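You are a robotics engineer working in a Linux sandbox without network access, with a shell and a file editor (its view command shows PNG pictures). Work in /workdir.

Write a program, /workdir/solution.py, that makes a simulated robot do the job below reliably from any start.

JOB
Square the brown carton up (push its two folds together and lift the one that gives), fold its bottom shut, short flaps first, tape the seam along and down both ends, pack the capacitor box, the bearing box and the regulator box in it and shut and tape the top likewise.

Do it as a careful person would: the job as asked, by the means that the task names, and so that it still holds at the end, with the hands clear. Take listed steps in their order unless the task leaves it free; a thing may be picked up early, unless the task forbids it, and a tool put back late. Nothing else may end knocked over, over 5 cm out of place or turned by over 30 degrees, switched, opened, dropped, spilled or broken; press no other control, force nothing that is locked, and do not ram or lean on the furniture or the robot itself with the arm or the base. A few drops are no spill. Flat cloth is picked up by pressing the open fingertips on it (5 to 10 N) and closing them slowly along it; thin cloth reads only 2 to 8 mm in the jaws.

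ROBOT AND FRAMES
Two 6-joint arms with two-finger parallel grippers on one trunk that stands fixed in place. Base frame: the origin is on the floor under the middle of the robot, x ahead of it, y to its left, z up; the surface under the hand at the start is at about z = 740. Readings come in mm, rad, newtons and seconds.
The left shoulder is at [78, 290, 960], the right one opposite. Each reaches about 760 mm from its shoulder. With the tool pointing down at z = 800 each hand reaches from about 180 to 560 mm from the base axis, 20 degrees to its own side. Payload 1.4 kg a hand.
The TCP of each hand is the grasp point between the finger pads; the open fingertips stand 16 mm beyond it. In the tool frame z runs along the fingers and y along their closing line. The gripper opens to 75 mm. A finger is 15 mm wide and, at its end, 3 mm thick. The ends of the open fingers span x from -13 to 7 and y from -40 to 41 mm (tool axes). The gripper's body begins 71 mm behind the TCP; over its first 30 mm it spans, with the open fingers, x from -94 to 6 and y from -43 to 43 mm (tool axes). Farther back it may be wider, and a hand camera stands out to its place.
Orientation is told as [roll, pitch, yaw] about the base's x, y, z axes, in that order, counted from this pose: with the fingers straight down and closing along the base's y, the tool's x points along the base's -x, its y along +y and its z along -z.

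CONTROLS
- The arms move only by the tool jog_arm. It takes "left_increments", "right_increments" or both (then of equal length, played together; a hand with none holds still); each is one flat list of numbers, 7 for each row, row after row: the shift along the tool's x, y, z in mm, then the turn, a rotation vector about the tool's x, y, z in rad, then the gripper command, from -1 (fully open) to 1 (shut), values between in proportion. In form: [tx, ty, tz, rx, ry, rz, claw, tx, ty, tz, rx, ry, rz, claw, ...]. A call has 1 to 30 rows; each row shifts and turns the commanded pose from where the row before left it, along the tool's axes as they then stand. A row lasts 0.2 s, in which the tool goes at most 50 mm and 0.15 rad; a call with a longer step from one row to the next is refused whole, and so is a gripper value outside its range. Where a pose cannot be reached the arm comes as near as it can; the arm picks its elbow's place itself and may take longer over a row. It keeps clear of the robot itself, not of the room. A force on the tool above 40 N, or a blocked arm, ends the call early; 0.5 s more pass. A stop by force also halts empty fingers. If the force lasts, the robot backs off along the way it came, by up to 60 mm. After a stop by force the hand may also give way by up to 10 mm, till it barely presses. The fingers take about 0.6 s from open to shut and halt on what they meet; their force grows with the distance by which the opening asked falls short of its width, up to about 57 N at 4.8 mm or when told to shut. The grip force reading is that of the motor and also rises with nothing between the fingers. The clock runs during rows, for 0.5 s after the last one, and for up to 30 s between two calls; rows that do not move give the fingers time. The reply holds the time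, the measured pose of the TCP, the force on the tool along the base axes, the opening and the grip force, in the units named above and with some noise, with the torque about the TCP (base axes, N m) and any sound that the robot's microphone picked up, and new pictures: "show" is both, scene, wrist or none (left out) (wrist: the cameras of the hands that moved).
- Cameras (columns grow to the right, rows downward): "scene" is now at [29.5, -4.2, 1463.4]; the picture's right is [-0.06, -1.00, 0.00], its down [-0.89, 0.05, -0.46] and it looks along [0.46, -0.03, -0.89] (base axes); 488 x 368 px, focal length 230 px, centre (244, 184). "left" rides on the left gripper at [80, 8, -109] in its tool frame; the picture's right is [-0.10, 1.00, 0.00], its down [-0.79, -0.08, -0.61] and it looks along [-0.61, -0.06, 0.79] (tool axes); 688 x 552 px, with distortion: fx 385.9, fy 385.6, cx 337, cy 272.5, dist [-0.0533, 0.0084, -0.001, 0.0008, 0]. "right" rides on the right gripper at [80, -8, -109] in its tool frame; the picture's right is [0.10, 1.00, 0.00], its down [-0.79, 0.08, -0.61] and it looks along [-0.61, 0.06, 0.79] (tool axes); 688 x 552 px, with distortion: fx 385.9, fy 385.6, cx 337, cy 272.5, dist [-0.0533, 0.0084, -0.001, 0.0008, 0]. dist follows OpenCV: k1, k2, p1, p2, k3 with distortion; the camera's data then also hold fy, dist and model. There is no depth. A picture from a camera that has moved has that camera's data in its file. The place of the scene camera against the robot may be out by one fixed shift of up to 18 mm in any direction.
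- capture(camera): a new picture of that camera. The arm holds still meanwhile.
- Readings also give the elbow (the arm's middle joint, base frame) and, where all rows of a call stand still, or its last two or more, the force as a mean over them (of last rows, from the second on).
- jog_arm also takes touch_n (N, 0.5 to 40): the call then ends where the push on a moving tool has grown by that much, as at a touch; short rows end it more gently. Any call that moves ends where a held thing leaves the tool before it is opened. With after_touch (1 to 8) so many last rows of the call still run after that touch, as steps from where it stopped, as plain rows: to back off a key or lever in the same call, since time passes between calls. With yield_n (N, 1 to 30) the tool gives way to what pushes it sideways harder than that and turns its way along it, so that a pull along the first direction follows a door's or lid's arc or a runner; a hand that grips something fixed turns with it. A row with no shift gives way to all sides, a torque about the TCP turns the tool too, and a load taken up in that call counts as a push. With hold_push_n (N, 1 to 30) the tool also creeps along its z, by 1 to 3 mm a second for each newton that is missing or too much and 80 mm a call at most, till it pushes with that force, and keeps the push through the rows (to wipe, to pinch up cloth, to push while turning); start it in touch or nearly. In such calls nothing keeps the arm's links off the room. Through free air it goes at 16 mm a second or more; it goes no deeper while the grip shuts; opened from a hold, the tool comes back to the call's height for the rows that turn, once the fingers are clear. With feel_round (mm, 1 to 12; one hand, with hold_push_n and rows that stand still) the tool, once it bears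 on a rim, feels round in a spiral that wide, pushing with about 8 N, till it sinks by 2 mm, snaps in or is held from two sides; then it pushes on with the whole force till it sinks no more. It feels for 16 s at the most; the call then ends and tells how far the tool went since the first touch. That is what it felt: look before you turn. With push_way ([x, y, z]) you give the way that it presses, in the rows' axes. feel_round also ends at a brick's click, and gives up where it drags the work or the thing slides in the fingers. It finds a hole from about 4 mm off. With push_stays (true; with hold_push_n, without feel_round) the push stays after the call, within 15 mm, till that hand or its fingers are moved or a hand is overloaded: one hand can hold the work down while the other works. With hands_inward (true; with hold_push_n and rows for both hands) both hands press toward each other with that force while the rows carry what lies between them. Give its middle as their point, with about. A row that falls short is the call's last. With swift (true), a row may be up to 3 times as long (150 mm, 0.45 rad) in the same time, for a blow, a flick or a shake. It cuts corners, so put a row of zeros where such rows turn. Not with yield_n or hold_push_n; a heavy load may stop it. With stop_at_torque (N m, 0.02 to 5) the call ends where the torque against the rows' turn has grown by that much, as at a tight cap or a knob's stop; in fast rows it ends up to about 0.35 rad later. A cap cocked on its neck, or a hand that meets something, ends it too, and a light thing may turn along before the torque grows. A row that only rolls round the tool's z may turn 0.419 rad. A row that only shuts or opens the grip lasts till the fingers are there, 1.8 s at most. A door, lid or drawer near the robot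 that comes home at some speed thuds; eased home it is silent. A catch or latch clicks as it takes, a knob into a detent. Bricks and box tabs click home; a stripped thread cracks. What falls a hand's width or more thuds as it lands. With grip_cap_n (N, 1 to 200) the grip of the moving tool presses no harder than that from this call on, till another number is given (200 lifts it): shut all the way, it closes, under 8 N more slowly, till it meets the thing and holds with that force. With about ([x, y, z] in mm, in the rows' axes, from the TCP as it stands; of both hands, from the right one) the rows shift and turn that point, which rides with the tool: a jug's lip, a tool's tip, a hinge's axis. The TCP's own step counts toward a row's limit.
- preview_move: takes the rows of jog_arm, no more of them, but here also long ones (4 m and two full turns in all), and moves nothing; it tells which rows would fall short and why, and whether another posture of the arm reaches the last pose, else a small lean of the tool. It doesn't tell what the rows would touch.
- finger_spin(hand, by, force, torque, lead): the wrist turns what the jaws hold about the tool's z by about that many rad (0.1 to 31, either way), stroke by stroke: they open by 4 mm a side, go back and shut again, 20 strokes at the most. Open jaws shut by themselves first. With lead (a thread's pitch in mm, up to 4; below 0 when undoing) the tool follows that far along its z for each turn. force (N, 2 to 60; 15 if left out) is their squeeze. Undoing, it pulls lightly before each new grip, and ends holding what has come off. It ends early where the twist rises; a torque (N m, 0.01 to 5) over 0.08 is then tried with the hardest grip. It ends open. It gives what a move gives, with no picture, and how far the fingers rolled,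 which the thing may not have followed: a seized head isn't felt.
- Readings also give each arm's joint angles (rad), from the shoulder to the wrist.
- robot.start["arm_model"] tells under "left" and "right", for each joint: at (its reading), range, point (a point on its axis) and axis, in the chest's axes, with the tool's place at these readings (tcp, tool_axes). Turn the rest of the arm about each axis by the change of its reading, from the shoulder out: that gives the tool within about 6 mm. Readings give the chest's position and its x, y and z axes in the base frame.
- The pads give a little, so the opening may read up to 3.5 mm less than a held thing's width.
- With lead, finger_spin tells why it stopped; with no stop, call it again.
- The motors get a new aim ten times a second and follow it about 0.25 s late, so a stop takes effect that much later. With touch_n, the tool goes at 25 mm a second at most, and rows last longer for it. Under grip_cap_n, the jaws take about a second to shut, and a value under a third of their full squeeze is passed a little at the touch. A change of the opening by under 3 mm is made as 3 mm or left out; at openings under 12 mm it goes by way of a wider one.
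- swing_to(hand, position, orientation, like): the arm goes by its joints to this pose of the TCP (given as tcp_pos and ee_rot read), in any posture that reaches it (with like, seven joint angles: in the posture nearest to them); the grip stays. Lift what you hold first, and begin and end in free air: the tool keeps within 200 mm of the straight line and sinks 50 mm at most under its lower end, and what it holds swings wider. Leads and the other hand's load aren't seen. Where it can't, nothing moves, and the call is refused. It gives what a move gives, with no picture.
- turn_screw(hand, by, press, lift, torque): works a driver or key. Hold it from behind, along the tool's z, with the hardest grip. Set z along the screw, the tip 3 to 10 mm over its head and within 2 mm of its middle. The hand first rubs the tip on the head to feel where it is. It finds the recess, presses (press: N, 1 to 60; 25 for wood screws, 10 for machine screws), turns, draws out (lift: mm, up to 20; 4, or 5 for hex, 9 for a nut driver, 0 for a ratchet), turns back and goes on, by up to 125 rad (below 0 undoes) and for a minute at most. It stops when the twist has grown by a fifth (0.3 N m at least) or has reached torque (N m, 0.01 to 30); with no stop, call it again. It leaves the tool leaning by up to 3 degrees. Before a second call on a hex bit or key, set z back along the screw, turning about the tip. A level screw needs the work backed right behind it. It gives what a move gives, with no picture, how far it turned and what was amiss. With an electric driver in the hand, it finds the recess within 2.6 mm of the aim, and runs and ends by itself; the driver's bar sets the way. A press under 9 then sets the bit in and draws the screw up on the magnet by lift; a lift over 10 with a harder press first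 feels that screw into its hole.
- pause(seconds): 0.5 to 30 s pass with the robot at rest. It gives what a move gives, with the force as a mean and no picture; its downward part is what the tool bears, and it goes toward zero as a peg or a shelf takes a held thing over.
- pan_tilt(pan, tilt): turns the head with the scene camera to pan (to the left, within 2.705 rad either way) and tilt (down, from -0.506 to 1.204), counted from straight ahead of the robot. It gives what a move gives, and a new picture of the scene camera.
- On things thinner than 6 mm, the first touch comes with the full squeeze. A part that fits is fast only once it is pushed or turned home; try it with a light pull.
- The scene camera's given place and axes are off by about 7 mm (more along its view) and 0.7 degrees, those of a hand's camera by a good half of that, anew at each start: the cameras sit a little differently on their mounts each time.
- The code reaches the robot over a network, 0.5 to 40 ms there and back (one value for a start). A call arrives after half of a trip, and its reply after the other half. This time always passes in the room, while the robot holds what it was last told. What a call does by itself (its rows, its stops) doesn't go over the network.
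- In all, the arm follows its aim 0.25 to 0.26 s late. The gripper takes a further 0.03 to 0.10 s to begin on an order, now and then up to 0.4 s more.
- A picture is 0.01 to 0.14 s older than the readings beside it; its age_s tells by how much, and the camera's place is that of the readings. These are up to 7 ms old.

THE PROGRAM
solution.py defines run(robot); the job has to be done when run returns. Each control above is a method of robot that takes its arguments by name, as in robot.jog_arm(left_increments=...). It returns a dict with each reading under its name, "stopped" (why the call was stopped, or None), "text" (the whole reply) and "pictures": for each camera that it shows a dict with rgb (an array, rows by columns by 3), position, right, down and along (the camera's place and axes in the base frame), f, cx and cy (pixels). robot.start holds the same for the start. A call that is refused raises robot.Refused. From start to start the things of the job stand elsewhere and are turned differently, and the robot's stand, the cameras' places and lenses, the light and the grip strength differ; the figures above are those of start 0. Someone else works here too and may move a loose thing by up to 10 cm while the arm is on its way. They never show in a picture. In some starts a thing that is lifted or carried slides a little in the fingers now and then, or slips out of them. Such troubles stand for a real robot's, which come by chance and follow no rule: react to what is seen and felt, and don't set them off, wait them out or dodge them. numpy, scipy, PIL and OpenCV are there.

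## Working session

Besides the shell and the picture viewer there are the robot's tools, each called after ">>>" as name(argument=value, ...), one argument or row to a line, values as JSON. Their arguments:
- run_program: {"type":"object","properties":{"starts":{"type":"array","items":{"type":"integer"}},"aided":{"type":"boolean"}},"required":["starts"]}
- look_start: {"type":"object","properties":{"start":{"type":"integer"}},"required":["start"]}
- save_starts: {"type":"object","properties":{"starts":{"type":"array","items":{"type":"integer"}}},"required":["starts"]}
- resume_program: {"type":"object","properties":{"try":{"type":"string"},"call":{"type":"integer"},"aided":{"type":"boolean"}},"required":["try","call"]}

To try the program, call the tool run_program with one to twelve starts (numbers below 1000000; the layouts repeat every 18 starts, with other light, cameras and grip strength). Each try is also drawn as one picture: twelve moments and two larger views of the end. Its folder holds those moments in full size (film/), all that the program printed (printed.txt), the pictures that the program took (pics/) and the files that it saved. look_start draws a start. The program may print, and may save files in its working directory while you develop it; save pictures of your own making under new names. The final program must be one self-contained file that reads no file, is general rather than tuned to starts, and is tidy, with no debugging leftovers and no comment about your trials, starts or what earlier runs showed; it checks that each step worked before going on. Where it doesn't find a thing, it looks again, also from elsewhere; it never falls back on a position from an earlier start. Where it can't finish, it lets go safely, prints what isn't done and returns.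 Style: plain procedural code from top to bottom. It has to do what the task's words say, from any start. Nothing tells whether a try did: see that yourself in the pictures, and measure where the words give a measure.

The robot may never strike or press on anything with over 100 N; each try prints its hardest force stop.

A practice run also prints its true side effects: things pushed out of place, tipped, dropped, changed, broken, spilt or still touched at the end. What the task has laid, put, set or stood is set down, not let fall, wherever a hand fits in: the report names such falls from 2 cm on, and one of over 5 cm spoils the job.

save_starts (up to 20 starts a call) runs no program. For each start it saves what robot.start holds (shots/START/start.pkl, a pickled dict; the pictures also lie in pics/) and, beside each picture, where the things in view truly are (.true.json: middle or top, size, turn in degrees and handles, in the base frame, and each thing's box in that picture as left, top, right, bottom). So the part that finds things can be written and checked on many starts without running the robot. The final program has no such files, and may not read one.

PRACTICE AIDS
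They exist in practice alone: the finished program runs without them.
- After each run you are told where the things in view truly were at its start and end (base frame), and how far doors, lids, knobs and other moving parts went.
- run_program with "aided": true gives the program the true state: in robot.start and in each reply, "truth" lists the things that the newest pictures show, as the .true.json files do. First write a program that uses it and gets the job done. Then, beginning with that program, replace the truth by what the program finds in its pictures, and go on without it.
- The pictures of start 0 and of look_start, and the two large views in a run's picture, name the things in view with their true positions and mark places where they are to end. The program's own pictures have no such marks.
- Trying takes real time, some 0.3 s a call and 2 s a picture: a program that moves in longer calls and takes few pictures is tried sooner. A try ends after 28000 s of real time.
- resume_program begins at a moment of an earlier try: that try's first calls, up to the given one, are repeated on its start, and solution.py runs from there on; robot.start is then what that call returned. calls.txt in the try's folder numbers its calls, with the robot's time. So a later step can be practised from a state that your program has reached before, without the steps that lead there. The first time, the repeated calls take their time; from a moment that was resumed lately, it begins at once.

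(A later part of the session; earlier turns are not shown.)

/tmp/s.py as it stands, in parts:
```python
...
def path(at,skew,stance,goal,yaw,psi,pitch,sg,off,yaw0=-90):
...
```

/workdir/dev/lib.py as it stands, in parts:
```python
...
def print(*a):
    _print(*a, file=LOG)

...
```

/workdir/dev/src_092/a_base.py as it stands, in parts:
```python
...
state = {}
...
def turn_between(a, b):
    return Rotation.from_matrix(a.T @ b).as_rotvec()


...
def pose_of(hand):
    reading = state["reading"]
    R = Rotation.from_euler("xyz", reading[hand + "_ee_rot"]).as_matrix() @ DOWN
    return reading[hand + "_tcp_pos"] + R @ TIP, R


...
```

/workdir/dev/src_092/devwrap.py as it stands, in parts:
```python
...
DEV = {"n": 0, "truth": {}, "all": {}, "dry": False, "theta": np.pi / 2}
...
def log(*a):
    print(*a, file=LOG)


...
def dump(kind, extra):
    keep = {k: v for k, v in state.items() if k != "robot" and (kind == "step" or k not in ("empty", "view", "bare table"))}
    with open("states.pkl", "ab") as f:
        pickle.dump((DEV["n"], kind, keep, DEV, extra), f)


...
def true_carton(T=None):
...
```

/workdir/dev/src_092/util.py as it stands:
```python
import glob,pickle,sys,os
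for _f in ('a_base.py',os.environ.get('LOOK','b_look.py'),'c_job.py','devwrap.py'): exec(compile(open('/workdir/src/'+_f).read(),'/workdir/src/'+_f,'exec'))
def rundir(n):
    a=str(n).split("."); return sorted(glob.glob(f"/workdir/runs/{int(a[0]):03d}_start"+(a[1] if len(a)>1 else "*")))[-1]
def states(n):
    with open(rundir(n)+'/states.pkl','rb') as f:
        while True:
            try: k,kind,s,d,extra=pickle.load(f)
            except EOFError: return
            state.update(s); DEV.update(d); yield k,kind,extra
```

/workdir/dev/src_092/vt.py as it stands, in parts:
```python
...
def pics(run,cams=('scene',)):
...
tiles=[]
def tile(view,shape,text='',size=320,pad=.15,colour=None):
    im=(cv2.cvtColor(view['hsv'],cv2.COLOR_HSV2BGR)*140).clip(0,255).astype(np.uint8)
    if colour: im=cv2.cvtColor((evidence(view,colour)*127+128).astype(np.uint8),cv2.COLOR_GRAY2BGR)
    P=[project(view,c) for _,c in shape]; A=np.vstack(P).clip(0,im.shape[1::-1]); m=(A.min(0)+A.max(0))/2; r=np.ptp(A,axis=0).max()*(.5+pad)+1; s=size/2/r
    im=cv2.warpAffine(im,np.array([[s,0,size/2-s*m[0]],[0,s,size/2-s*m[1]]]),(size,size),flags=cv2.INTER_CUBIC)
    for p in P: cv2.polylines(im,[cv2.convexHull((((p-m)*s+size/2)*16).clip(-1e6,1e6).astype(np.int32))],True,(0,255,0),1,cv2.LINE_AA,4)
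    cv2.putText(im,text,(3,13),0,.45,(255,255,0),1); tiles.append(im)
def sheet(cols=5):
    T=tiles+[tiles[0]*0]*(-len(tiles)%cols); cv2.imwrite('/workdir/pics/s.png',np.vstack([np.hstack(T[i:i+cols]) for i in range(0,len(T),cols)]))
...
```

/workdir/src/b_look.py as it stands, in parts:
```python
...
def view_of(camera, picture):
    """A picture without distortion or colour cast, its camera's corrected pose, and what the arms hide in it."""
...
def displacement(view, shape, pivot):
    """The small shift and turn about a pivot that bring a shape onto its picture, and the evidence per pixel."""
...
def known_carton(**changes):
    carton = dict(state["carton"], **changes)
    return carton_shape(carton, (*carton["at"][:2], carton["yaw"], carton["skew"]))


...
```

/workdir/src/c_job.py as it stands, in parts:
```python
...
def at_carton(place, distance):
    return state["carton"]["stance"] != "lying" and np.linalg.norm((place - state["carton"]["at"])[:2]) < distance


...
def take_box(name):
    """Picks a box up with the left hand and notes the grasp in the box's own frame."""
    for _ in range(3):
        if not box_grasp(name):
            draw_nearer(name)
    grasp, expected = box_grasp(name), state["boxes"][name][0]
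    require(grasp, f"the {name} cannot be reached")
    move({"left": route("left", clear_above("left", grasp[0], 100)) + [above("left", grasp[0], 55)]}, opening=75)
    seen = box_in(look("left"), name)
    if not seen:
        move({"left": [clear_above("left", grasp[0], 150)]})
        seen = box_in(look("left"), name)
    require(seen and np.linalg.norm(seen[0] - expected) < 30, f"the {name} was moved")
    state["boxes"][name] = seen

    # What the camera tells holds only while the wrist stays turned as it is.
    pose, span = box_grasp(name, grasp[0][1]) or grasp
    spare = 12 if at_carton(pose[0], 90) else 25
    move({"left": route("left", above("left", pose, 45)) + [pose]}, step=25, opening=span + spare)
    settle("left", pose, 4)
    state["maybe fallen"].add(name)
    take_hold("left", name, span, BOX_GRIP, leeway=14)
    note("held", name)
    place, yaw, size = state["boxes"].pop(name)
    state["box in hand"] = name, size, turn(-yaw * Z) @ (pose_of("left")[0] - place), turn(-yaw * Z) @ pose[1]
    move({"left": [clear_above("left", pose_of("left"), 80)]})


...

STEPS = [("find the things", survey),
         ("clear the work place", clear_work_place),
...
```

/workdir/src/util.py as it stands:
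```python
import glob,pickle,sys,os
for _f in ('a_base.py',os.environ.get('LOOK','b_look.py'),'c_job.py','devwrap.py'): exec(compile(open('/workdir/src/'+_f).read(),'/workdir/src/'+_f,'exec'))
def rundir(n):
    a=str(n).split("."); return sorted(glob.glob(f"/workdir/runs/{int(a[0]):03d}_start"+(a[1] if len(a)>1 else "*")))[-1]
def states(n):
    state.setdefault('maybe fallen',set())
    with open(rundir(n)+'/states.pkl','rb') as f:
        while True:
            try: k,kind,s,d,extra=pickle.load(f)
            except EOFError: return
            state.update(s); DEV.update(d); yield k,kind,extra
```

```bash
cd /workdir; cat src/b_look.py
```

```text
# ---------------------------------------------------------------- pictures

def view_of(camera, picture):
    """A picture without distortion or colour cast, its camera's corrected pose, and what the arms hide in it."""
    zoom = 2 if camera == "scene" else 1
    K = vec((picture["f"], 0, picture["cx"]), (0, picture.get("fy", picture["f"]), picture["cy"]), Z)
    rgb = cv2.undistort(picture["rgb"], K, vec(*picture.get("dist", [0] * 5)))
    rgb = cv2.GaussianBlur(cv2.resize(rgb.astype(np.float32), None, fx=zoom, fy=zoom), (0, 0), 0.8)
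    shift, twist = state["mounts"].get(camera, np.zeros((2, 3)))
    R = np.column_stack([picture["right"], picture["down"], picture["along"]])
    view = {"place": picture["position"] + R @ shift, "axes": R @ turn(twist), "f": zoom * K[0, 0],
            "centre": zoom * (K[:2, 2] + 0.5) - 0.5, "hidden": np.zeros(rgb.shape[:2], np.uint8),
            "glare": rgb.max(2) > 240, "evidence": {}}
    for hand in SIDE:
        spheres = arm_spheres(hand, solve_arm(hand, pose_of(hand))[0], gap_of(hand))
        depths = (spheres[:, :3] - view["place"]) @ view["axes"][:, 2]
        for spot, radius, depth in zip(project(view, spheres[:, :3]), spheres[:, 3] + 4 * zoom, depths):
            if depth > radius + 45:
                cv2.circle(view["hidden"], spot.astype(int), int(view["f"] * radius / depth), 1, -1)
    cv2.fillConvexPoly(view["hidden"], project(view, SHOULDER_PLATE).astype(np.int32), int(camera == "scene"))
    if camera not in state["white"]:
        seen = sample(view, rgb, state["bare table"])[sample(view, view["hidden"], state["bare table"]) == 0]
        require(len(seen) > 8, f"the {camera} camera does not see the table")
        for _ in range(2):
            seen = seen[np.argsort(np.ptp(seen / np.median(seen, axis=0), axis=1))[:len(seen) * 2 // 3]]
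        state["white"][camera] = np.median(seen, axis=0)
    view["rgb"] = rgb / state["white"][camera]
    view["hsv"] = cv2.cvtColor(view["rgb"], cv2.COLOR_RGB2HSV)
    return view


def look(camera, swing=0.0):
    if camera == "scene" and swing != state["head"]:
        ask("pan_tilt", pan=swing - 0.15, tilt=1.0)
        state["head"] = swing
    return view_of(camera, ask("capture", camera=camera)["pictures"][camera])


def project(view, points):
    local = (points - view["place"]) @ view["axes"]
    return view["centre"] + view["f"] * local[..., :2] / np.maximum(local[..., 2:], 20)


def point_at(view, pixel, height):
    ray = view["axes"] @ (*(pixel - view["centre"]) / view["f"], 1)
    return view["place"] + ray * (height - view["place"][2]) / min(ray[2], -0.01)


def sample(view, image, points):
    columns, rows = project(view, points).round().astype(int).T
    inside = (columns >= 0) & (rows >= 0) & (columns < image.shape[1]) & (rows < image.shape[0])
    return image[rows[inside], columns[inside]]


def likeness(view, colour):
    """How well each pixel matches a colour, from 0 to 1."""
    hue, saturation, value = cv2.split(view["hsv"])
    middle, spread, least = COLOURS[colour]
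    return (np.clip((spread - abs(wrapped(hue - middle, 360))) / 6 + 0.5, 0, 1)
            * np.clip((saturation - least) / 0.14 + 0.5, 0, 1) * (value > 0.12))


def evidence(view, colour):
    """For each pixel: 1 for the colour, -1 for background, and near 0 for what may be in front of it."""
    if colour not in view["evidence"]:
        match = likeness(view, colour)
        _, saturation, value = cv2.split(view["hsv"])
        unclear = view["hidden"] | (value < 0.2) | (view["glare"] & (value > 1.15) & (colour in BOXES))
        against = np.where(unclear, 0.05, np.where(saturation > 0.33, 0.5, 1))
        view["evidence"][colour] = (match - (1 - match) * against).astype(np.float32)
    return view["evidence"][colour]


def agreement(view, shape):
    """Draws a shape, a list of convex parts as (colour, corners) from back to front: evidence for it, and its area."""
    outlines = [project(view, corners) for _, corners in shape]
    spots, size = np.vstack(outlines), view["hidden"].shape[::-1]
    low, high = (np.clip(limit, 0, size).astype(int) for limit in (spots.min(0), spots.max(0) + 2))
    if (high <= low).any():
        return 0.0, 1
    canvas = np.zeros((high - low)[::-1], np.uint8)
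    colours = [None] + list({colour for colour, _ in shape if colour})
    for (colour, _), outline in zip(shape, outlines):
        cv2.fillConvexPoly(canvas, cv2.convexHull((16 * (outline - low)).astype(np.int32)), colours.index(colour), shift=4)
    window = np.s_[low[1]:high[1], low[0]:high[0]]
    return (sum(float(np.sum(evidence(view, colour)[window], where=canvas == i)) for i, colour in enumerate(colours) if colour),
            1 + cv2.countNonZero(canvas))


def fit(view, shape_of, guess, steps, stiffness=0.0):
    """Adjusts the numbers of a shape until it covers its colours: numbers, evidence, and evidence per pixel."""
    area = agreement(view, shape_of(vec(*guess)))[1]

    def cost(change):
        return np.sum(stiffness * change ** 2) - agreement(view, shape_of(guess + change * steps))[0] / area

    change = np.zeros(len(steps))
    for size in (1, -0.5, 0.25):
        simplex = change + size * np.eye(len(steps) + 1, len(steps), -1)
        change = minimize(cost, change, method="Nelder-Mead",
                          options={"initial_simplex": simplex, "xatol": 0.04, "fatol": 1, "maxfev": 60 * len(steps)}).x
    numbers = guess + change * steps
    total, area = agreement(view, shape_of(numbers))
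    return numbers, total, total / area


def best_fit(view, kinds, steps, stiffness=0.0):
    """Fits each (label, shape function, guesses) from its best guesses: the winner's label, numbers and evidence per pixel."""
    fits = [(label, *fit(view, shape_of, guess, steps, stiffness)) for label, shape_of, guesses in kinds
            for guess in sorted(guesses, key=lambda guess: -agreement(view, shape_of(vec(*guess)))[0])[:2]]
    label, numbers, _, share = max(fits, key=lambda result: result[2], default=(None, None, 0, 0))
    return label, numbers, share


def displacement(view, shape, pivot):
    """The small shift and turn about a pivot that bring a shape onto its picture, and the evidence per pixel."""
    def moved(numbers):
        return [(colour, pivot + numbers[:3] + (corners - pivot) @ turn(numbers[3:]).T) for colour, corners in shape]

    numbers, _, share = fit(view, moved, np.zeros(6), (7, 7, 7, 0.1, 0.1, 0.1), 0.006)
    return numbers[:3], turn(numbers[3:]), share


def inside_table(place):
    """How far a place is from the table's edge; below 0 it is off the table."""
    return cv2.pointPolygonTest(state["table"], (float(place[0]), float(place[1])), True)


def patches(view, colour, height, least):
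    """Places over the table where at least so many square mm of a colour show, largest first."""
    mask = cv2.morphologyEx((likeness(view, colour) > 0.5).astype(np.uint8), cv2.MORPH_CLOSE, np.ones((5, 5)))
    _, _, stats, middles = cv2.connectedComponentsWithStats(mask)
    places = []
    for i in 1 + np.argsort(-stats[1:, cv2.CC_STAT_AREA]):
        place = point_at(view, middles[i], height)
        area = stats[i, cv2.CC_STAT_AREA] * ((place - view["place"]) @ view["axes"][:, 2] / view["f"]) ** 2
        if area > least and inside_table(place) > (-120 if colour == "red" else 0):
            places.append(place)
    return places[:3]


# ---------------------------------------------------------------- shapes of the things

def prism(outline, low, high):
    return vec(*[(x, y, z) for x, y in outline for z in (low, high)])


def disc(x, y, radius):
    return [(x + radius * np.cos(angle), y + radius * np.sin(angle)) for angle in np.arange(20) * np.pi / 10]


def box_shape(name, size, numbers):
    x, y, yaw, floor = numbers
    corners = prism(itertools.product((-size[0] / 2, size[0] / 2), (-size[1] / 2, size[1] / 2)), 0, size[2])
    return [(name, corners @ turn(yaw * Z).T + (x, y, floor))]


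def fingertip_shape(pose, numbers):
    outlines = {"unchanged": ((-16, 6), (16, 6), (18, -42), (-52, -42)), "changed": ((-9, -4), (6, -4), (8, -42), (-39, -42))}
    return [(colour, pose[0] + (outline + numbers) @ pose[1][:, ::2].T) for colour, outline in outlines.items()]


def carton_shape(carton, numbers):
    x, y, yaw, skew = numbers
    along, across, _ = turn(yaw * Z).T
    lying = carton["stance"] == "lying"
    up, side = (-across, Z) if lying else (Z, across)
    slant, normal = np.cos(skew) * along + np.sin(skew) * side, np.sin(skew) * along - np.cos(skew) * side
    length, width = (LENGTH / 2 + BOARD * np.sin(skew)) * along, (WIDTH / 2 + BOARD * np.sin(skew)) * slant
    depth = (HEIGHT + (BOARD / 2 if carton["floor"] else FLAP)) * up
    rim = vec(x, y, TABLE) + (width + HEIGHT / 2 * up + 2 * BOARD * np.cos(skew) ** 2 * Z if lying else depth)
    shape = [("card", rim - depth + vec(length + width, length - width, width - length, -length - width))] * carton["floor"]
    for name, hinge, half, inward in (("near", rim - width, length, side), ("far", rim + width, length, -side),
                                      ("left", rim - length, width, normal), ("right", rim + length, width, -normal)):
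        for reach in (-depth, FLAP * blend(up, inward, carton["flaps"][name])):
            shape.append(("card", hinge + vec(half, -half, reach + half, reach - half)))
    return shape


def known_carton(**changes):
    carton = dict(state["carton"], **changes)
    return carton_shape(carton, (*carton["at"][:2], carton["yaw"], carton["skew"]))


# Colour, corners, and a point that ranks the part from back to front.
GUN_PARTS = (("red", prism(itertools.product((-154, -29), (-28, -6)), -10, 20), (-93, -17, 0)),
             ("tape", prism(disc(33, 7.5, 55), -20, 26), (33, 7.5, 0)),
             ("tape", prism(disc(141.5, -50.5, 12) + [(45, -47)], -22, 24), (110, -50, 0)),
             ("red", prism(disc(33, 7.5, 37), 26, 29), (0, 0, 2000)),
             ("red", prism(disc(33, 7.5, 37), -21, -20), (0, 0, -2000)),
             (None, prism([(-45, 20), (-45, -30), (140, -62), (152, -48), (132, -24), (45, 20)], -29, -27), (0, 0, -3000)))


def gun_shape(view, place, G):
    sight = G.T @ (place - view["place"])
    return [(colour, place + corners @ G.T) for colour, corners, _ in sorted(GUN_PARTS, key=lambda part: -sight @ part[2])]


def resting_gun(lie, numbers):
    """Place and axes of the gun when it touches the table."""
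    x, y, yaw = numbers
    return vec(x, y, TABLE - min((corners @ lie[2]).min() for _, corners, _ in GUN_PARTS)), turn(yaw * Z) @ lie


def resting_gun_shape(view, lie, numbers):
    return gun_shape(view, *resting_gun(lie, numbers))


# ---------------------------------------------------------------- finding the things

def find_table(view):
    grid = vec(*itertools.product(range(170, 720, 10), range(-900, 600, 10), [TABLE]))
    columns, rows = project(view, grid).astype(np.float32).T.reshape(2, 55, -1)
    _, saturation, value = cv2.split(view["hsv"])
    grey = (saturation < 0.13) & (abs(value - 0.95) < 0.3) & (view["hidden"] == 0)
    bare = cv2.morphologyEx(cv2.remap(grey.astype(np.uint8), columns, rows, cv2.INTER_NEAREST), cv2.MORPH_OPEN, np.ones((3, 3)))
    _, labels, stats, _ = cv2.connectedComponentsWithStats(bare)
    state["bare table"] = grid[((stats[labels, cv2.CC_STAT_AREA] > 400) & (labels > 0)).ravel()]
    require(len(state["bare table"]), "the table is not to be seen")
    state["table"] = cv2.convexHull(state["bare table"][:, :2].astype(np.float32))


def calibrate_head_camera(before):
    """Shows the shut fingers to the head camera and corrects its pose till it sees them where they are read."""
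    tips, pixels, doubts = [], [], []
    for stations in (((470, 190, -50), (470, -400, 30)), ((400, 20, -75), (400, -110, 70))):
        paths = {}
        for hand, (x, y, azimuth) in zip(SIDE, stations):
            tip, pointing = vec(x, y, TABLE + 130), blend(blend(X, Y, azimuth), -Z, 10)
            paths[hand] = route(hand, (tip, axes(pointing, SIDE[hand] * np.cross(tip - before["place"], pointing))))
        move(paths, opening=0)
        view = look("scene")
        change = np.clip(10 * abs(np.log((view["rgb"] + 0.05) / (before["rgb"] + 0.05))).max(2) - 3, -1, 1)
        view["evidence"].update(changed=change, unchanged=-change)
        for pose, doubt in zip(map(pose_of, SIDE), (2.2, 4.0)):
            guesses = itertools.product(range(-32, 33, 8), repeat=2)
            _, shift, share = best_fit(view, [(None, partial(fingertip_shape, pose), guesses)], (4, 4))
            if share > 0.6:
                doubts.append([doubt])
                tips.append(pose[0])
                pixels.append(project(view, pose[0] + pose[1][:, ::2] @ shift))
    require(len(tips) > 1, "the head camera does not see the fingers")
    spread = vec([9], [0.008])

    def misfit(numbers):
        shift, twist = spread * numbers.reshape(2, 3)
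        view = dict(before, place=before["place"] + before["axes"] @ shift, axes=before["axes"] @ turn(twist))
        return np.r_[((project(view, vec(*tips)) - pixels) / doubts).ravel(), numbers]

    state["mounts"]["scene"] = spread * least_squares(misfit, np.zeros(6), loss="soft_l1").x.reshape(2, 3)


def more_and_more_views(hand):
    """From the head, then with the free hands aside and the head turned, then from a hand held over the table."""
    yield look("scene")
    step_aside(*set(SIDE) - state["holding"])
    for swing in (0, 0.4, -0.4):
        yield look("scene", swing)
    for azimuth in (0, -30, -55, 40):
        move({hand: route(hand, raised(hand, SIDE[hand] * azimuth, 420))}, opening=75)
        yield look(hand)
    step_aside(hand)


def search(thing, find, hand="left"):
    for view in more_and_more_views(hand):
        found = find(view)
        if found:
            return found
    raise RuntimeError(f"the {thing} is not to be seen")


def box_in(view, name):
    """Place, direction and size of a box. One that has fallen may lie on any of its sides."""
    a, b, c = BOXES[name]
    sizes = [(a, b, c)] + [(a, c, b), (b, c, a)] * (name in state["maybe fallen"])
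    guesses = [(*place[:2], yaw, TABLE) for place in patches(view, name, TABLE + c / 2, 500) for yaw in rad(np.arange(0, 180, 20))]
    size, numbers, share = best_fit(view, [(size, partial(box_shape, name, size), guesses) for size in sizes],
                                    (6, 6, 0.2, 4), (0, 0, 0, 0.004))
    note("share", name, share) if share < 0.5 else None
    return (vec(*numbers[:2], TABLE), numbers[2], size) if share > 0.25 else None


def carton_in(view, **changes):
    """The carton's place, direction and skew."""
    carton, kinds = dict(state["carton"], **changes), []
    for skew in {carton["skew"], max(carton["skew"], rad(70))}:
        middle = np.vstack([corners for _, corners in carton_shape(carton, (0, 0, 0, skew))]).mean(0)
        guesses = [(*(place - turn(yaw * Z) @ middle)[:2], yaw, skew) for place in patches(view, "card", middle[2], 12000)
                   for yaw in carton["yaw"] + rad(np.arange(-45, 46, 15))]
        if "at" in carton:
            guesses.append((*carton["at"][:2], carton["yaw"], skew))
        kinds.append((None, partial(carton_shape, carton), guesses))
    _, numbers, share = best_fit(view, kinds, (12, 12, 0.08, 0.1), (0, 0, 0, 0.001))
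    return dict(at=vec(*numbers[:2], TABLE), yaw=numbers[2], skew=numbers[3]) if share > 0.3 else None


def gun_in(view):
    """Place and axes of the gun, on whichever side it rests. The tape on the carton does not count."""
    for _, corners in known_carton():
        cv2.fillConvexPoly(evidence(view, "tape"), cv2.convexHull(project(view, corners).astype(np.int32)), -0.1)
    kinds = []
    for lie in GUN_LIES:
        handle = resting_gun(lie, (0, 0, 0))[0] + lie @ GUN_HANDLE
        guesses = [(*(place - turn(yaw * Z) @ handle)[:2], yaw) for place in patches(view, "red", handle[2], 900)
                   for yaw in rad(np.arange(-180, 180, 10))]
        kinds.append((lie, partial(resting_gun_shape, view, lie), guesses))
    lie, numbers, share = best_fit(view, kinds, (8, 8, 0.1))
    return resting_gun(lie, numbers) if share > 0.14 else None


def look_at_carton():
    state["carton"].update(search("carton", carton_in))


def confirm_carton():
    """With the hands close by, makes sure that the carton is still where it was seen."""
    view = look("scene")
    seen = carton_in(view)
    require(seen, "the carton was moved")
    (here, area), (there, _) = agreement(view, known_carton()), agreement(view, known_carton(**seen))
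    require(np.linalg.norm(seen["at"] - state["carton"]["at"]) < 16 or there - here < 0.05 * area, "the carton was moved")


def offset_in(view, hand, thing, shape, limit):
    """The shift and the turn about the fingertips by which the camera of a hand sees a thing off its expected place."""
    shift, twist, share = displacement(view, shape, pose_of(hand)[0])
    note("offset", thing, hand, shift.round(), np.degrees(turn_between(np.eye(3), twist)).round(), share)
    require(share > (0.2 if hand in state["holding"] else 0.4) and np.linalg.norm(shift) < limit, f"the {thing} was moved")
    return shift, twist


def carton_offset(hand):
    return offset_in(look(hand), hand, "carton", known_carton(), 35)


def locate_boxes():
    view = look("scene")
    state["boxes"] = {name: box_in(view, name) or search(name, partial(box_in, name=name))
                      for name in BOXES if name not in state["packed"]}


def locate_gun():
    state["gun"] = search("tape gun", gun_in, "right")


def gun_offset():
    view = look("right")
    return offset_in(view, "right", "tape gun", gun_shape(view, *state["gun"]), 28)[0]


def survey():
    step_aside("left", "right")
    calibrate_head_camera(look("scene"))
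    step_aside("left", "right")
    find_table(look("scene"))

    # A camera's first picture sets its white, so it has to show the bare table.
    for hand in SIDE:
        look(hand)
    look_at_carton()
    locate_gun()
    state["gun home"] = state["gun"][0], heading(state["gun"][1])
```

```bash
cd /workdir; cat /tmp/a3.py; echo ------; cat /tmp/b.py; echo -----; ./l 095.65 | sed -n '/fold the near long flap of the bottom/,$p' | cut -c1-220 | head -40
```

```text
exec(open('/workdir/src/util.py').read())
a,b=map(int,sys.argv[2].split('-'))
prev=None
for k,kind,extra in states(sys.argv[1]):
    if a<=k<=b and kind=='jog_arm':
        c,C,th=true_carton()
        B = np.array([C[:, 0], np.cross(Z, C[:, 0]), Z])
        r=state['reading']; T=DEV['truth']
        fl=" ".join(sorted("".join(w[0] for w in k.split()[1::-1]) + f"={t['now']:.0f}" for k, t in T.items() if "flap" in k and abs(t['now']) > 1.5 and ('front' in k or 'back' in k)))
        p,R=pose_of('left')
        print(k,c.round(),'tilt %.0f'%np.degrees(C[2,2]),'tip',p.round(),'rel',(B@(p-c)).round(),'FL',(B@r['left_ft_force']).round(), 'gap',gap_of('left'),'roll %.0f'%np.degrees(R[2,1]),fl)
------
exec(open('/workdir/src/util.py').read())
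a,b=map(int,sys.argv[2].split('-'))
name=sys.argv[3]+' box'
for k,kind,extra in states(sys.argv[1]):
    if a<=k<=b:
        r=state['reading']; T=DEV['truth']; t=T.get(name)
        p,R=pose_of('left')
        print(k,kind,'tip',p.round(),'aim-tip',(state['aim']['left'][0]-p).round(),'z',R[:,2].round(2).tolist(),'y',R[:,1].round(2).tolist(),'F',np.round(r['left_ft_force']),'gap',gap_of('left'),'box',t and (t['centre'],t['yaw'],t.get('tilt')), 'est',state.get('boxes',{}).get(name,[None])[0], np.round(r['left_joint angles'],2).tolist())
-----
 185 == fold the near long flap of the bottom t=272 real=259 | w=87 bb=46 bl=95 br=90 [427 -192 866] yaw -86
 192 rolled [2.7 2.4 -0.5] | w=88 bb=46 bf=80 bl=95 br=89 tf=2 [431 -258 866] yaw -55
 196 == tape the bottom t=296 real=292 | w=87 bb=46 bf=41 bl=95 br=89 [434 -257 866] yaw -55
 215 offset tape gun right [8 3 -7] [-3 -4 5] 0.71 [405 -257]
 218 gun held [9 9 -6]
 223 offset carton left [2 1 23] [-17 5 -4] 0.86 [405 -257]
 229 pressed [-6.9 22.4 5.5] | w=87 bb=67 bf=41 bl=95 br=89 tb=6 [414 -246 875] yaw -54 tilt [0 -82 -8]
 230 !! the long flaps did not shut | w=87 bb=67 bf=41 bl=95 br=89 tb=6 [415 -246 875] yaw -53 tilt [-0 -82 -8]
 241 offset carton left [0 -1 20] [-14 5 -2] 0.91 [406 -241]
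 247 pressed [-7.4 34.2 2.8] | w=87 bb=72 bf=41 bl=95 br=89 [421 -228 878] yaw -59 tilt [0 -78 -12]
 v carton 248 [-8 -12 3 -1]
 248 !! the long flaps did not shut | w=87 bb=72 bf=41 bl=95 br=89 [421 -228 878] yaw -59 tilt [0 -78 -12]
 274 offset tape gun right [9 2 -6] [-3 -4 4] 0.71 [403 -254]
 277 gun held [9 8 -6]
 282 offset carton left [-1 0 21] [-16 4 -3] 0.89 [403 -254]
 288 pressed [-8.7 25.3 3.5] | w=87 bb=70 bf=41 bl=95 br=89 tb=6 [412 -244 876] yaw -55 tilt [-0 -81 -9]
 289 !! the long flaps did not shut | w=87 bb=70 bf=41 bl=95 br=89 tb=6 [412 -244 876] yaw -55 tilt [-0 -81 -9]
require:319 < press_flaps:1316 < tape_seam:1453 < attempt:1588 RuntimeError('the long flaps did not shut')
 289 failed | w=87 bb=70 bf=41 bl=95 br=89 tb=6 [412 -244 876] yaw -55 tilt [-0 -81 -9]
```

```bash
cd /workdir; python3 /tmp/a3.py 95.65 219-230; ./l 095 | grep "offset carton left\|pressed\|^###\|^start" | cut -c1-160 | head -70; cat src/vt.py | head -40; ls runs 2>/dev/null | tail -3; cat l
```

```text
219 [ 406. -257.  866.] tilt 0 tip [ 321.  392. 1000.] rel [-592.  279.  134.] FL [1. 1. 0.] gap 0.0 roll -0 bb=46 bf=41
220 [ 405. -257.  866.] tilt -0 tip [ 321.  392. 1000.] rel [-591.  279.  134.] FL [1. 1. 1.] gap 0.0 roll -0 bb=46 bf=41
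221 [ 405. -257.  866.] tilt -0 tip [ 385. -220.  995.] rel [-42.   3. 128.] FL [-6.  0. -1.] gap 75.0 roll -0 bb=46 bf=41
224 [ 405. -257.  866.] tilt -0 tip [ 384. -221. 1014.] rel [-41.   2. 148.] FL [-7. -1. -3.] gap 75.0 roll -13 bb=46 bf=41
225 [ 404. -257.  866.] tilt -0 tip [ 383. -220.  976.] rel [-43.   3. 110.] FL [8. 1. 3.] gap 75.0 roll -13 bb=48 bf=41
226 [ 398. -260.  866.] tilt -0 tip [ 384. -217.  969.] rel [-43.  13. 102.] FL [1. 0. 0.] gap 62.0 roll -13 bb=49 bf=41
227 [ 393. -262.  866.] tilt -0 tip [ 383. -217.  961.] rel [-42.  19.  95.] FL [3. 0. 2.] gap 52.1 roll -13 bb=53 bf=41
228 [ 393. -262.  867.] tilt -0 tip [ 384. -216.  962.] rel [-43.  19.  96.] FL [-6. -0.  7.] gap 46.1 roll -12 bb=51 bf=41
229 [ 414. -246.  875.] tilt -8 tip [ 400. -202.  947.] rel [-44.  14.  72.] FL [-6.  2. 20.] gap 43.9 roll -7 bb=67 bf=41 tb=6
#### 095_start4
 113 offset carton left [-2 2 -6] [3 -5 0] 0.94 [368 -16]
 176 offset carton left [2 -2 10] [-2 -3 -1] 0.84 [415 -257]
 182 pressed [-0.5 0.2 -1.7] | w=87 bb=90 bf=89 bl=95 br=90 [413 -257 866] yaw -57
 284 offset carton left [4 -0 3] [0 -1 -4] 0.71 [365 -14]
 318 offset carton left [4 -1 4] [0 -1 -4] 0.66 [379 -14]
 349 offset carton left [3 0 3] [1 -3 -4] 0.42 [387 -11]
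 396 offset carton left [0 1 -3] [4 -5 -1] 0.94 [366 -8]
 451 offset carton left [-2 1 10] [-2 -3 -1] 0.85 [416 -257]
 457 pressed [-5.9 -2.6 -0.3] | w=87 tb=88 tf=90 tl=95 tr=96 [416 -257 792] yaw -57
#### 095_start65
 137 offset carton left [1 -6 -2] [-2 -3 -4] 0.92 [363 -26]
 223 offset carton left [2 1 23] [-17 5 -4] 0.86 [405 -257]
 229 pressed [-6.9 22.4 5.5] | w=87 bb=67 bf=41 bl=95 br=89 tb=6 [414 -246 875] yaw -54 tilt [0 -82 -8]
 241 offset carton left [0 -1 20] [-14 5 -2] 0.91 [406 -241]
 247 pressed [-7.4 34.2 2.8] | w=87 bb=72 bf=41 bl=95 br=89 [421 -228 878] yaw -59 tilt [0 -78 -12]
 282 offset carton left [-1 0 21] [-16 4 -3] 0.89 [403 -254]
 288 pressed [-8.7 25.3 3.5] | w=87 bb=70 bf=41 bl=95 br=89 tb=6 [412 -244 876] yaw -55 tilt [-0 -81 -9]
#### 095_start71
 103 offset carton left [-2 -1 -4] [1 -5 -4] 0.95 [365 -24]
 168 offset carton left [-4 -6 20] [-1 -1 -1] 0.91 [421 -262]
 174 pressed [-6.1 -1.3 -7 ] | w=88 bb=90 bf=90 bl=100 br=90 [421 -262 866] yaw -57
 271 offset carton left [-1 -2 4] [-1 1 -1] 0.74 [356 -10]
 327 offset carton left [-1 -2 4] [-1 2 -1] 0.68 [363 -10]
#### 095_start75
 134 offset carton left [-1 1 -5] [1 -3 -3] 0.92 [363 -21]
 226 offset carton left [2 3 -2] [1 -1 -0] 0.88 [406 -263]
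 232 pressed [2.6 -4.8 2.1] | w=87 bb=90 bf=90 bl=95 br=97 [406 -263 866] yaw -54
 329 offset carton left [3 1 -3] [1 -0 -2] 0.71 [357 -16]
 360 offset carton left [2 3 -3] [2 -1 -1] 0.64 [357 -16]
 391 offset carton left [2 2 -3] [2 -0 -2] 0.42 [357 -17]
 438 offset carton left [4 -1 -4] [2 -2 -2] 0.94 [358 -13]
 492 offset carton left [2 3 -1] [1 -0 -0] 0.81 [403 -260]
 498 pressed [-8.3 -4.4 2.4] | w=87 tb=90 tf=90 tl=93 tr=95 [402 -260 792] yaw -54
#### 095_start76
 113 offset carton left [4 -4 -8] [3 -5 -0] 0.94 [365 -18]
 175 offset carton left [4 -1 9] [-1 -4 0] 0.89 [415 -261]
 181 pressed [-2.5 -1 -1.7] | w=87 bb=90 bf=90 bl=90 br=90 [415 -262 866] yaw -57
 297 offset carton left [9 -1 -3] [1 -4 -3] 0.69 [364 -10]
 333 offset carton left [9 -1 -3] [1 -4 -3] 0.66 [377 -11]
 364 offset carton left [9 -1 -3] [1 -5 -2] 0.45 [378 0]
 415 offset carton left [2 -6 -6] [4 -5 1] 0.94 [364 -11]
 469 offset carton left [2 0 9] [-1 -4 1] 0.91 [418 -261]
 475 pressed [-8.1 -3 0.8] | w=87 tb=90 tf=90 tl=91 tr=96 [418 -261 792] yaw -56
#### 095_start77
 103 offset carton left [3 -5 -5] [1 -4 -0] 0.92 [368 -18]
 197 offset carton left [2 1 8] [-3 -3 -1] 0.88 [419 -255]
 203 pressed [1.5 -2.2 1.8] | w=87 bb=91 bf=90 bl=94 br=100 [420 -255 866] yaw -54
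 306 offset carton left [3 -1 -2] [-1 -1 -3] 0.71 [370 -20]
 338 offset carton left [5 -1 -2] [-1 -0 -2] 0.65 [374 -21]
 369 offset carton left [5 -2 -3] [-1 -1 -2] 0.4 [384 -19]
 417 offset carton left [4 -8 -5] [1 -4 -1] 0.92 [370 -14]
 471 offset carton left [1 -2 10] [-3 -1 -1] 0.89 [416 -258]
 477 pressed [-4.4 -8.2 0.2] | w=87 br=97 tb=89 tf=90 tl=94 tr=96 [416 -258 792] yaw -55
#### 095_start78
 114 offset carton left [-1 -2 -3] [-1 1 -1] 0.94 [368 -26]
 176 offset carton left [-3 -10 12] [-2 2 2] 0.9 [424 -260]
 182 pressed [-4.5 -3.2 -6.1] | w=87 bb=90 bf=90 bl=90 br=90 [425 -259 866] yaw -55
 280 offset carton left [0 -2 -6] [-1 3 5] 0.72 [359 -16]
 312 offset carton left [-1 -1 -5] [-1 3 5] 0.67 [360 -17]
 344 offset carton left [-1 -1 -5] [-1 1 5] 0.44 [363 -14]
 390 offset carton left [2 -4 -4] [-0 1 0] 0.95 [369 -21]
 444 offset carton left [-4 -0 9] [-7 4 2] 0.88 [414 -263]
 450 pressed [-8.5 -7.4 -1 ] | w=87 tb=88 tf=90 tl=93 tr=91 [415 -262 792] yaw -57
#### 095_start79
 113 offset carton left [0 -6 -5] [1 -2 -3] 0.91 [365 -26]
 206 offset carton left [-6 -6 4] [1 -3 1] 0.84 [417 -259]
 212 pressed [2.6 -5.2 2.3] | w=87 bb=90 bf=90 bl=95 br=98 [417 -259 866] yaw -54
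 309 offset carton left [-0 -0 -3] [-1 1 -0] 0.71 [365 -19]
 340 offset carton left [-1 -1 -3] [-1 1 -0] 0.63 [368 -20]
import os; 
exec(open('/workdir/src/util.py').read()); DEV['quiet']=1
def pics(run,cams=('scene',)):
    W={}
    for k,kind,extra in states(run):
        if kind in('capture','pan_tilt'):
            for c,p in extra.items():
                if c in cams:
                    p=dict(p,rgb=cv2.imread(f'{rundir(run)}/c{k:04d}_{c}.png')[:,:,::-1].copy())
                    if int(str(run).split('.')[0])<73:
                        state['white']=W; state['mounts']=MOUNTS; state['handled']=set()
                        if 't' not in W:
                            state['bare table']=vec(*itertools.product(range(280, 570, 10), range(-620, 330, 10), [TABLE]))
                            if c=='scene': find_table(view_of(c,p)); W['t']=state['table']
                        state['table']=W.get('t')
                    if 'carton' in state:
                        state['carton'].setdefault('floor',state['carton'].get('taped',False))
                        if state['carton']['stance']=='flat': state['carton']['stance']='lying'
                    yield k,c,p
MOUNTS={}
tiles=[]
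def tile(view,shape,text='',size=320,pad=.15,colour=None):
    im=(cv2.cvtColor(view['hsv'],cv2.COLOR_HSV2BGR)*140).clip(0,255).astype(np.uint8)
    if colour: im=cv2.cvtColor((evidence(view,colour)*127+128).astype(np.uint8),cv2.COLOR_GRAY2BGR)
    P=[project(view,c) for _,c in shape]; A=np.vstack(P).clip(0,im.shape[1::-1]); m=(A.min(0)+A.max(0))/2; r=np.ptp(A,axis=0).max()*(.5+pad)+1; s=size/2/r
    im=cv2.warpAffine(im,np.array([[s,0,size/2-s*m[0]],[0,s,size/2-s*m[1]]]),(size,size),flags=cv2.INTER_CUBIC)
    for p in P: cv2.polylines(im,[cv2.convexHull((((p-m)*s+size/2)*16).clip(-1e6,1e6).astype(np.int32))],True,(0,255,0),1,cv2.LINE_AA,4)
    cv2.putText(im,text,(3,13),0,.45,(255,255,0),1); tiles.append(im)
def sheet(cols=5):
    T=tiles+[tiles[0]*0]*(-len(tiles)%cols); cv2.imwrite('/workdir/pics/s.png',np.vstack([np.hstack(T[i:i+cols]) for i in range(0,len(T),cols)]))
def mount_from_truth(run):
    MOUNTS.clear(); k,c,p=next(pics(run)); v=view_of(c,p); P=[];Q=[]
    for n in BOXES: t=DEV['all'][n]; P.append(vec(*t['centre'][:2],TABLE)); Q.append(project(v,box_in(v,n)[0]))
    t=DEV['all'].get('red tape gun')
    if t and gun_in(v): P.append(vec(*t['centre'])); Q.append(project(v,gun_in(v)[0]))
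    sp=vec([9],[.008])
    def mis(u):
        s,t=sp*u.reshape(2,3); return np.r_[(project(dict(v,place=v['place']+v['axes']@s,axes=v['axes']@turn(t)),vec(*P))-Q).ravel(),u]
    MOUNTS['scene']=sp*least_squares(mis,np.zeros(6)).x.reshape(2,3)
095_start79
095_start80
095_start81
#!/bin/bash
# l [run[_startK]] : prints logs
n=${1:-$(ls /workdir/runs | tail -1 | cut -c1-3)}; n=${n/./_start}; [[ $n == *start* ]] || n="${n}_*"
for d in /workdir/runs/$n; do echo "#### $(basename $d)"; sed -E 's/([0-9])\.([] ])/\1\2/g; s/ +/ /g; s/\[ /[/g' $d/log.txt; done
```

```bash
cd /workdir; cat > /tmp/v1.py <<'E'
exec(open('/workdir/src/vt.py').read())
for run,ks in (('95.65',(223,241)),('95.71',(168,)),('95.78',(176,444)),('95.4',(176,))):
  for k,c,p in pics(run,('left',)):
    if k in ks:
        v=view_of(c,p); sh=known_carton(); piv=pose_of('left')[0]
        tile(v,sh,f'{run} {k} expected',size=400)
        s,t,share=displacement(v,sh,piv)
        tile(v,[(co,piv+s+(x-piv)@t.T) for co,x in sh],f'{s.round()} {np.degrees(turn_between(np.eye(3),t)).round()}',size=400)
        print(run,k,state['carton']['flaps'],state['carton']['at'].round(),np.degrees(state['carton']['yaw']).round(),true_carton()[0].round(),pose_of('left')[1].round(2).tolist())
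sheet(4)
E
python3 /tmp/v1.py
```

```text
95.65 223 {'near': 43.0, 'far': 43.0, 'left': np.float64(88.61094085546507), 'right': 90} [ 404. -255.  740.] -58.0 [ 405. -257.  866.] [[-0.37, 0.84, 0.39], [0.57, 0.54, -0.62], [-0.74, -0.01, -0.68]]
95.65 241 {'near': 43.0, 'far': 43.0, 'left': np.float64(88.61094085546507), 'right': 90} [ 404. -239.  740.] -64.0 [ 406. -241.  866.] [[-0.31, 0.9, 0.31], [0.63, 0.44, -0.64], [-0.71, -0.0, -0.7]]
95.71 168 {'near': 43.0, 'far': 43.0, 'left': 90, 'right': 90} [ 423. -261.  740.] -57.0 [ 421. -262.  866.] [[-0.36, 0.84, 0.41], [0.53, 0.55, -0.64], [-0.76, -0.01, -0.64]]
95.78 176 {'near': 43.0, 'far': 43.0, 'left': 90, 'right': np.float64(86.91196643954893)} [ 421. -256.  740.] -56.0 [ 424. -260.  866.] [[-0.37, 0.83, 0.42], [0.53, 0.56, -0.64], [-0.76, -0.01, -0.64]]
95.78 444 {'near': 43.0, 'far': 43.0, 'left': 90, 'right': 90} [ 410. -260.  740.] -56.0 [ 414. -263.  792.] [[-0.39, 0.83, 0.39], [0.58, 0.55, -0.6], [-0.71, -0.01, -0.7]]
95.4 176 {'near': 43.0, 'far': 43.0, 'left': 90, 'right': np.float64(86.49204219334744)} [ 411. -264.  740.] -56.0 [ 415. -257.  866.] [[-0.37, 0.83, 0.42], [0.53, 0.56, -0.63], [-0.76, -0.01, -0.65]]
```

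View /workdir/pics/s.png

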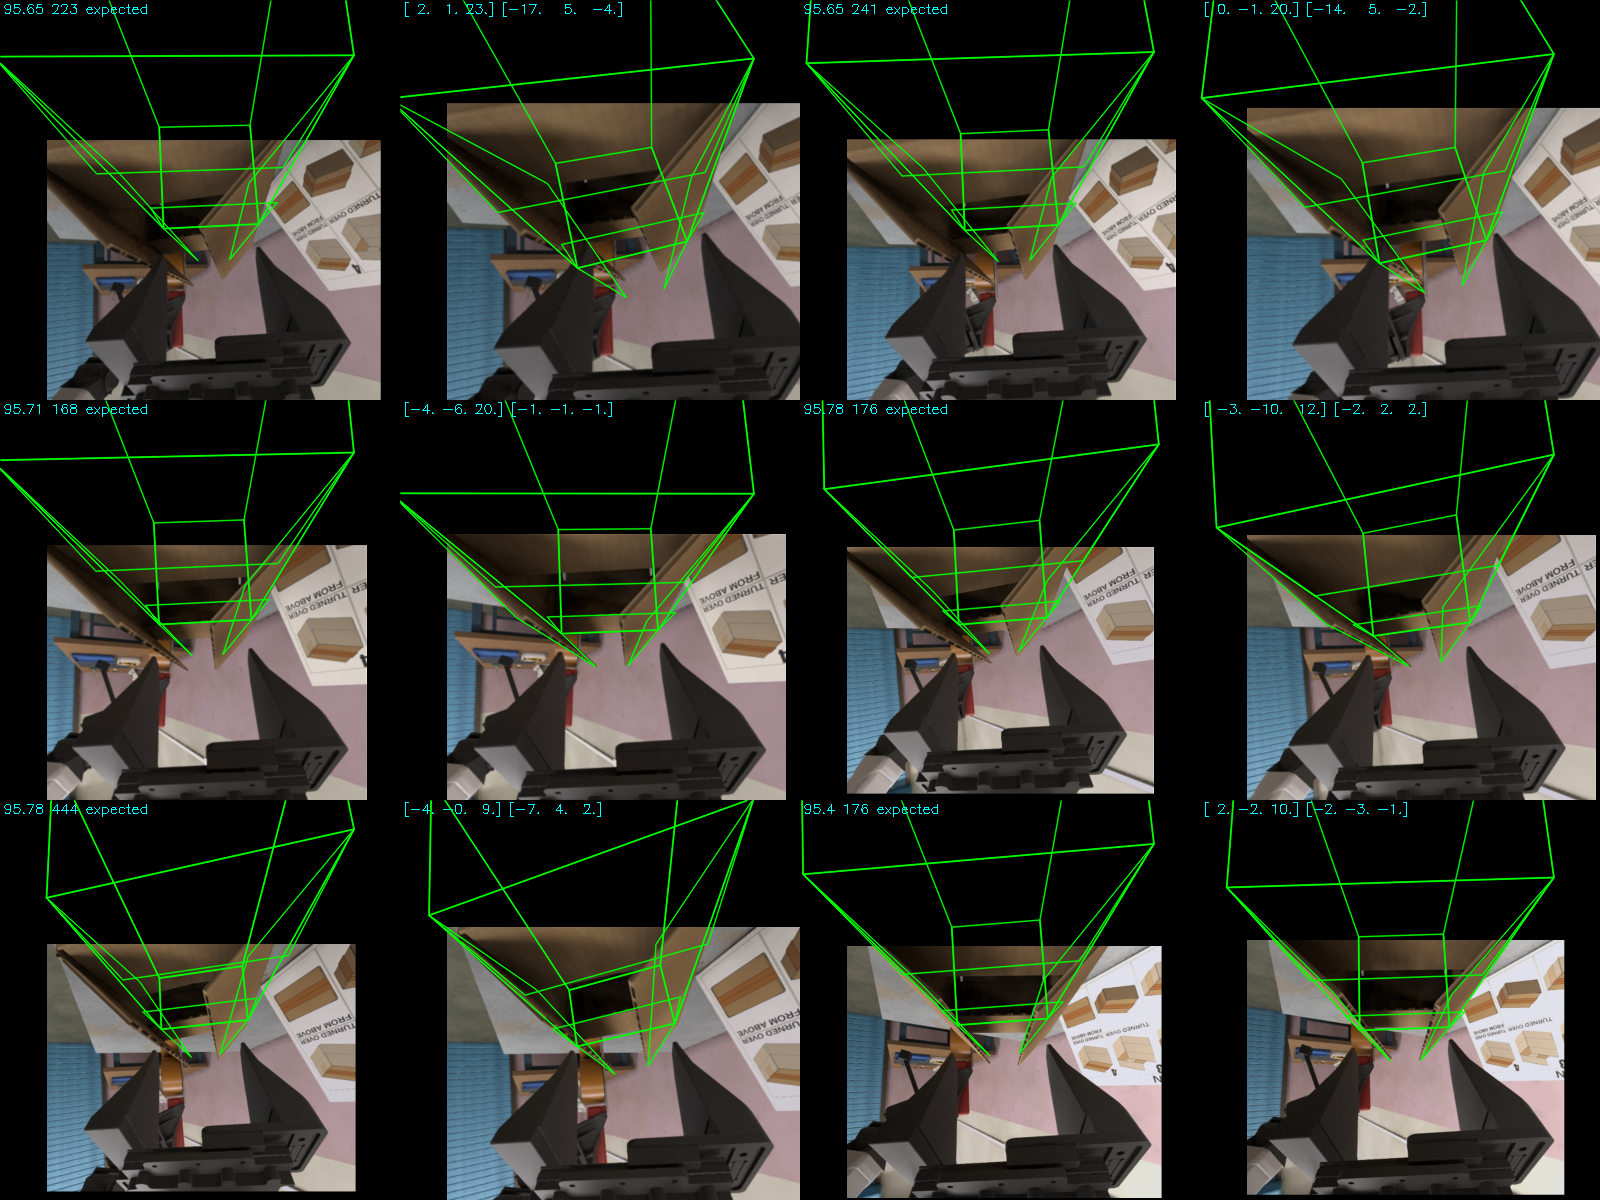

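```bash
cd /workdir; cat > /tmp/v1.py <<'E'
exec(open('/workdir/src/vt.py').read())
for run,ks in (('95.65',(223,)),('95.78',(444,)),('95.4',(176,))):
  for k,c,p in pics(run,('left',)):
    if k in ks:
        v=view_of(c,p); sh=known_carton(); piv=pose_of('left')[0]
        s,t,share=displacement(v,sh,piv)
        sh2=[(co,piv+s+(x-piv)@t.T) for co,x in sh]
        tile(v,sh2,f'{run} {k}',size=520,pad=0)
        tile(v,sh2,f'{s.round()} {np.degrees(turn_between(np.eye(3),t)).round()}',size=520,colour='card',pad=0)
tiles[:]=tiles[::2]+tiles[1::2]
sheet(3)
E
python3 /tmp/v1.py
```

```text
(no output)
```

View /workdir/pics/s.png

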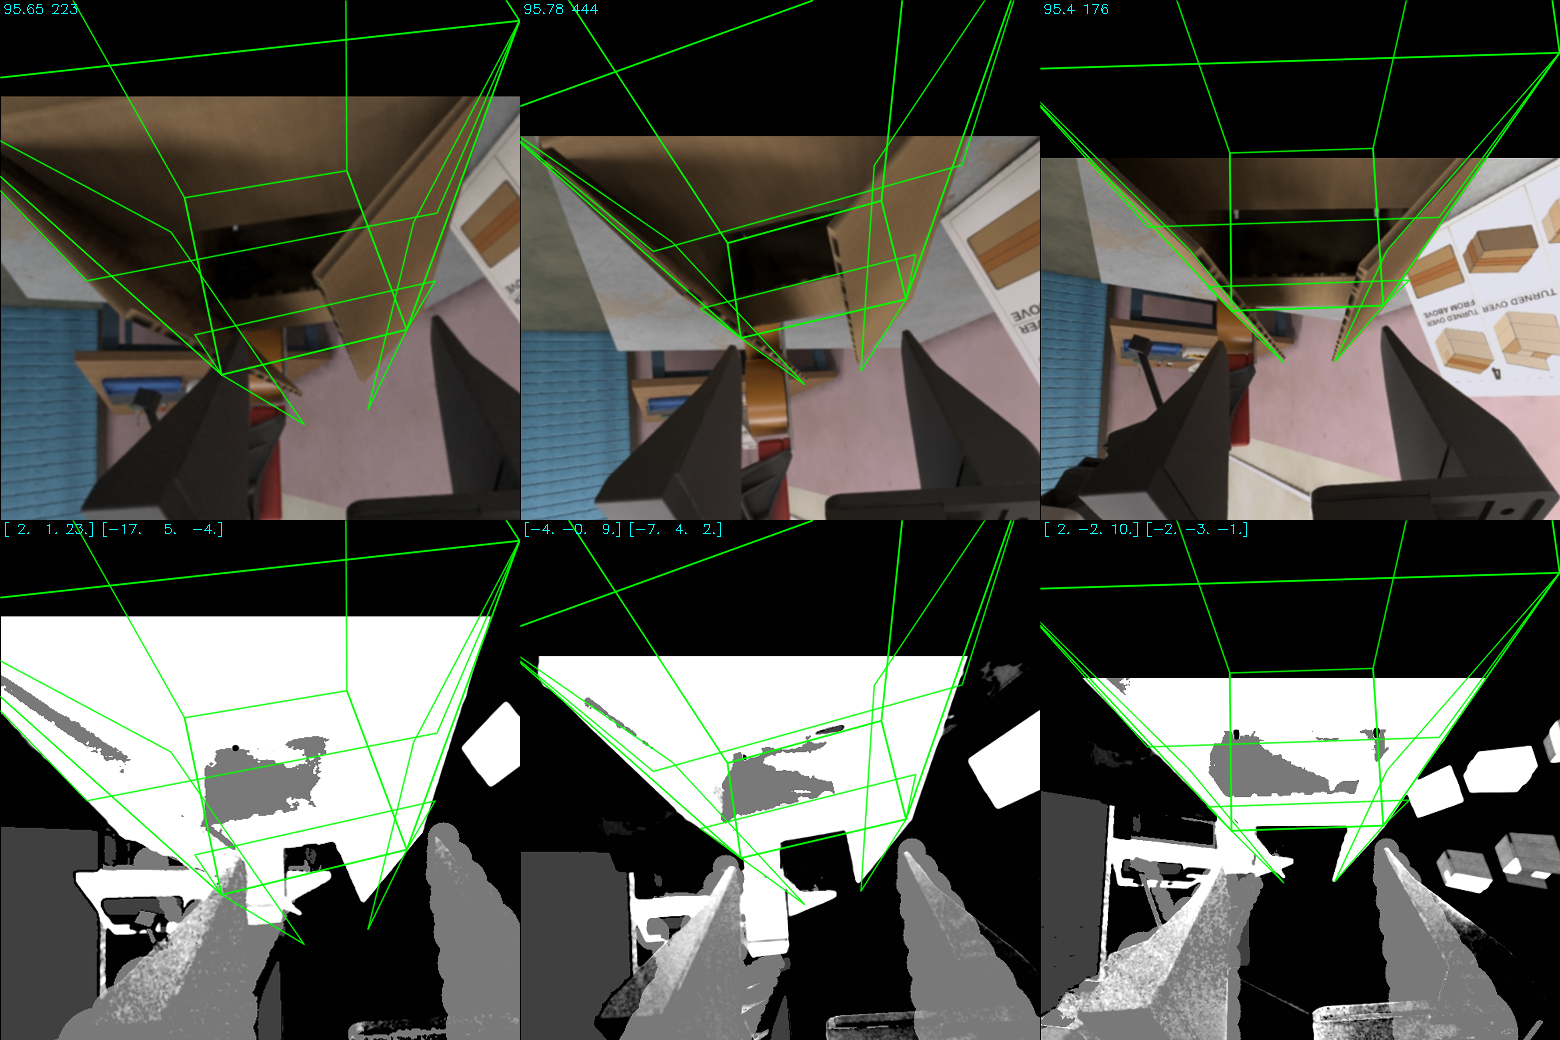

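```bash
cd /workdir; cat > /tmp/c1.py <<'E'
exec(open('/workdir/src/vt.py').read())
import glob,pickle,copy
out=[]
for d in sorted(glob.glob('/workdir/runs/09[0-5]_*')+glob.glob('/workdir/runs/089_*')):
    run=os.path.basename(d).replace('_start','.').lstrip('0')
    if not os.path.exists(d+'/log.txt') or 'find the things' not in open(d+'/log.txt').read(): continue
    try:
      for k,c,p in pics(run,('left',)):
        f=state['carton']['flaps']
        kind='press' if f['near']==43 and f['far']==43 and pose_of('left')[0][1]<-100 else 'pack' if state['carton']['stance']=='upright' and f['left']==0 and f['right']==0 and at_carton(pose_of('left')[0],60) else None
        if kind:
            v=view_of(c,p); v.pop('rgb'); v['hsv']=v['hsv'].astype(np.float16)
            out.append(dict(kind=kind,run=run,k=k,view=v,carton=copy.deepcopy(state['carton']),pose=pose_of('left'),truth=copy.deepcopy(DEV['all']),true=true_carton(),held=state.get('box in hand'),packed=list(state['packed'])))
    except Exception as e: print(run,e)
for kind in ('press','pack'):
    o=[x for x in out if x['kind']==kind]; pickle.dump(o,open(f'/tmp/{kind}.pkl','wb')); print(kind,len(o))
E
time python3 /tmp/c1.py; nproc; free -g | head -2
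```

```text
press 46
pack 138
2
               total        used        free      shared  buff/cache   available
Mem:               3           0           2           0           1           3
real	0m12.497s
user	0m10.749s
sys	0m2.633s
```

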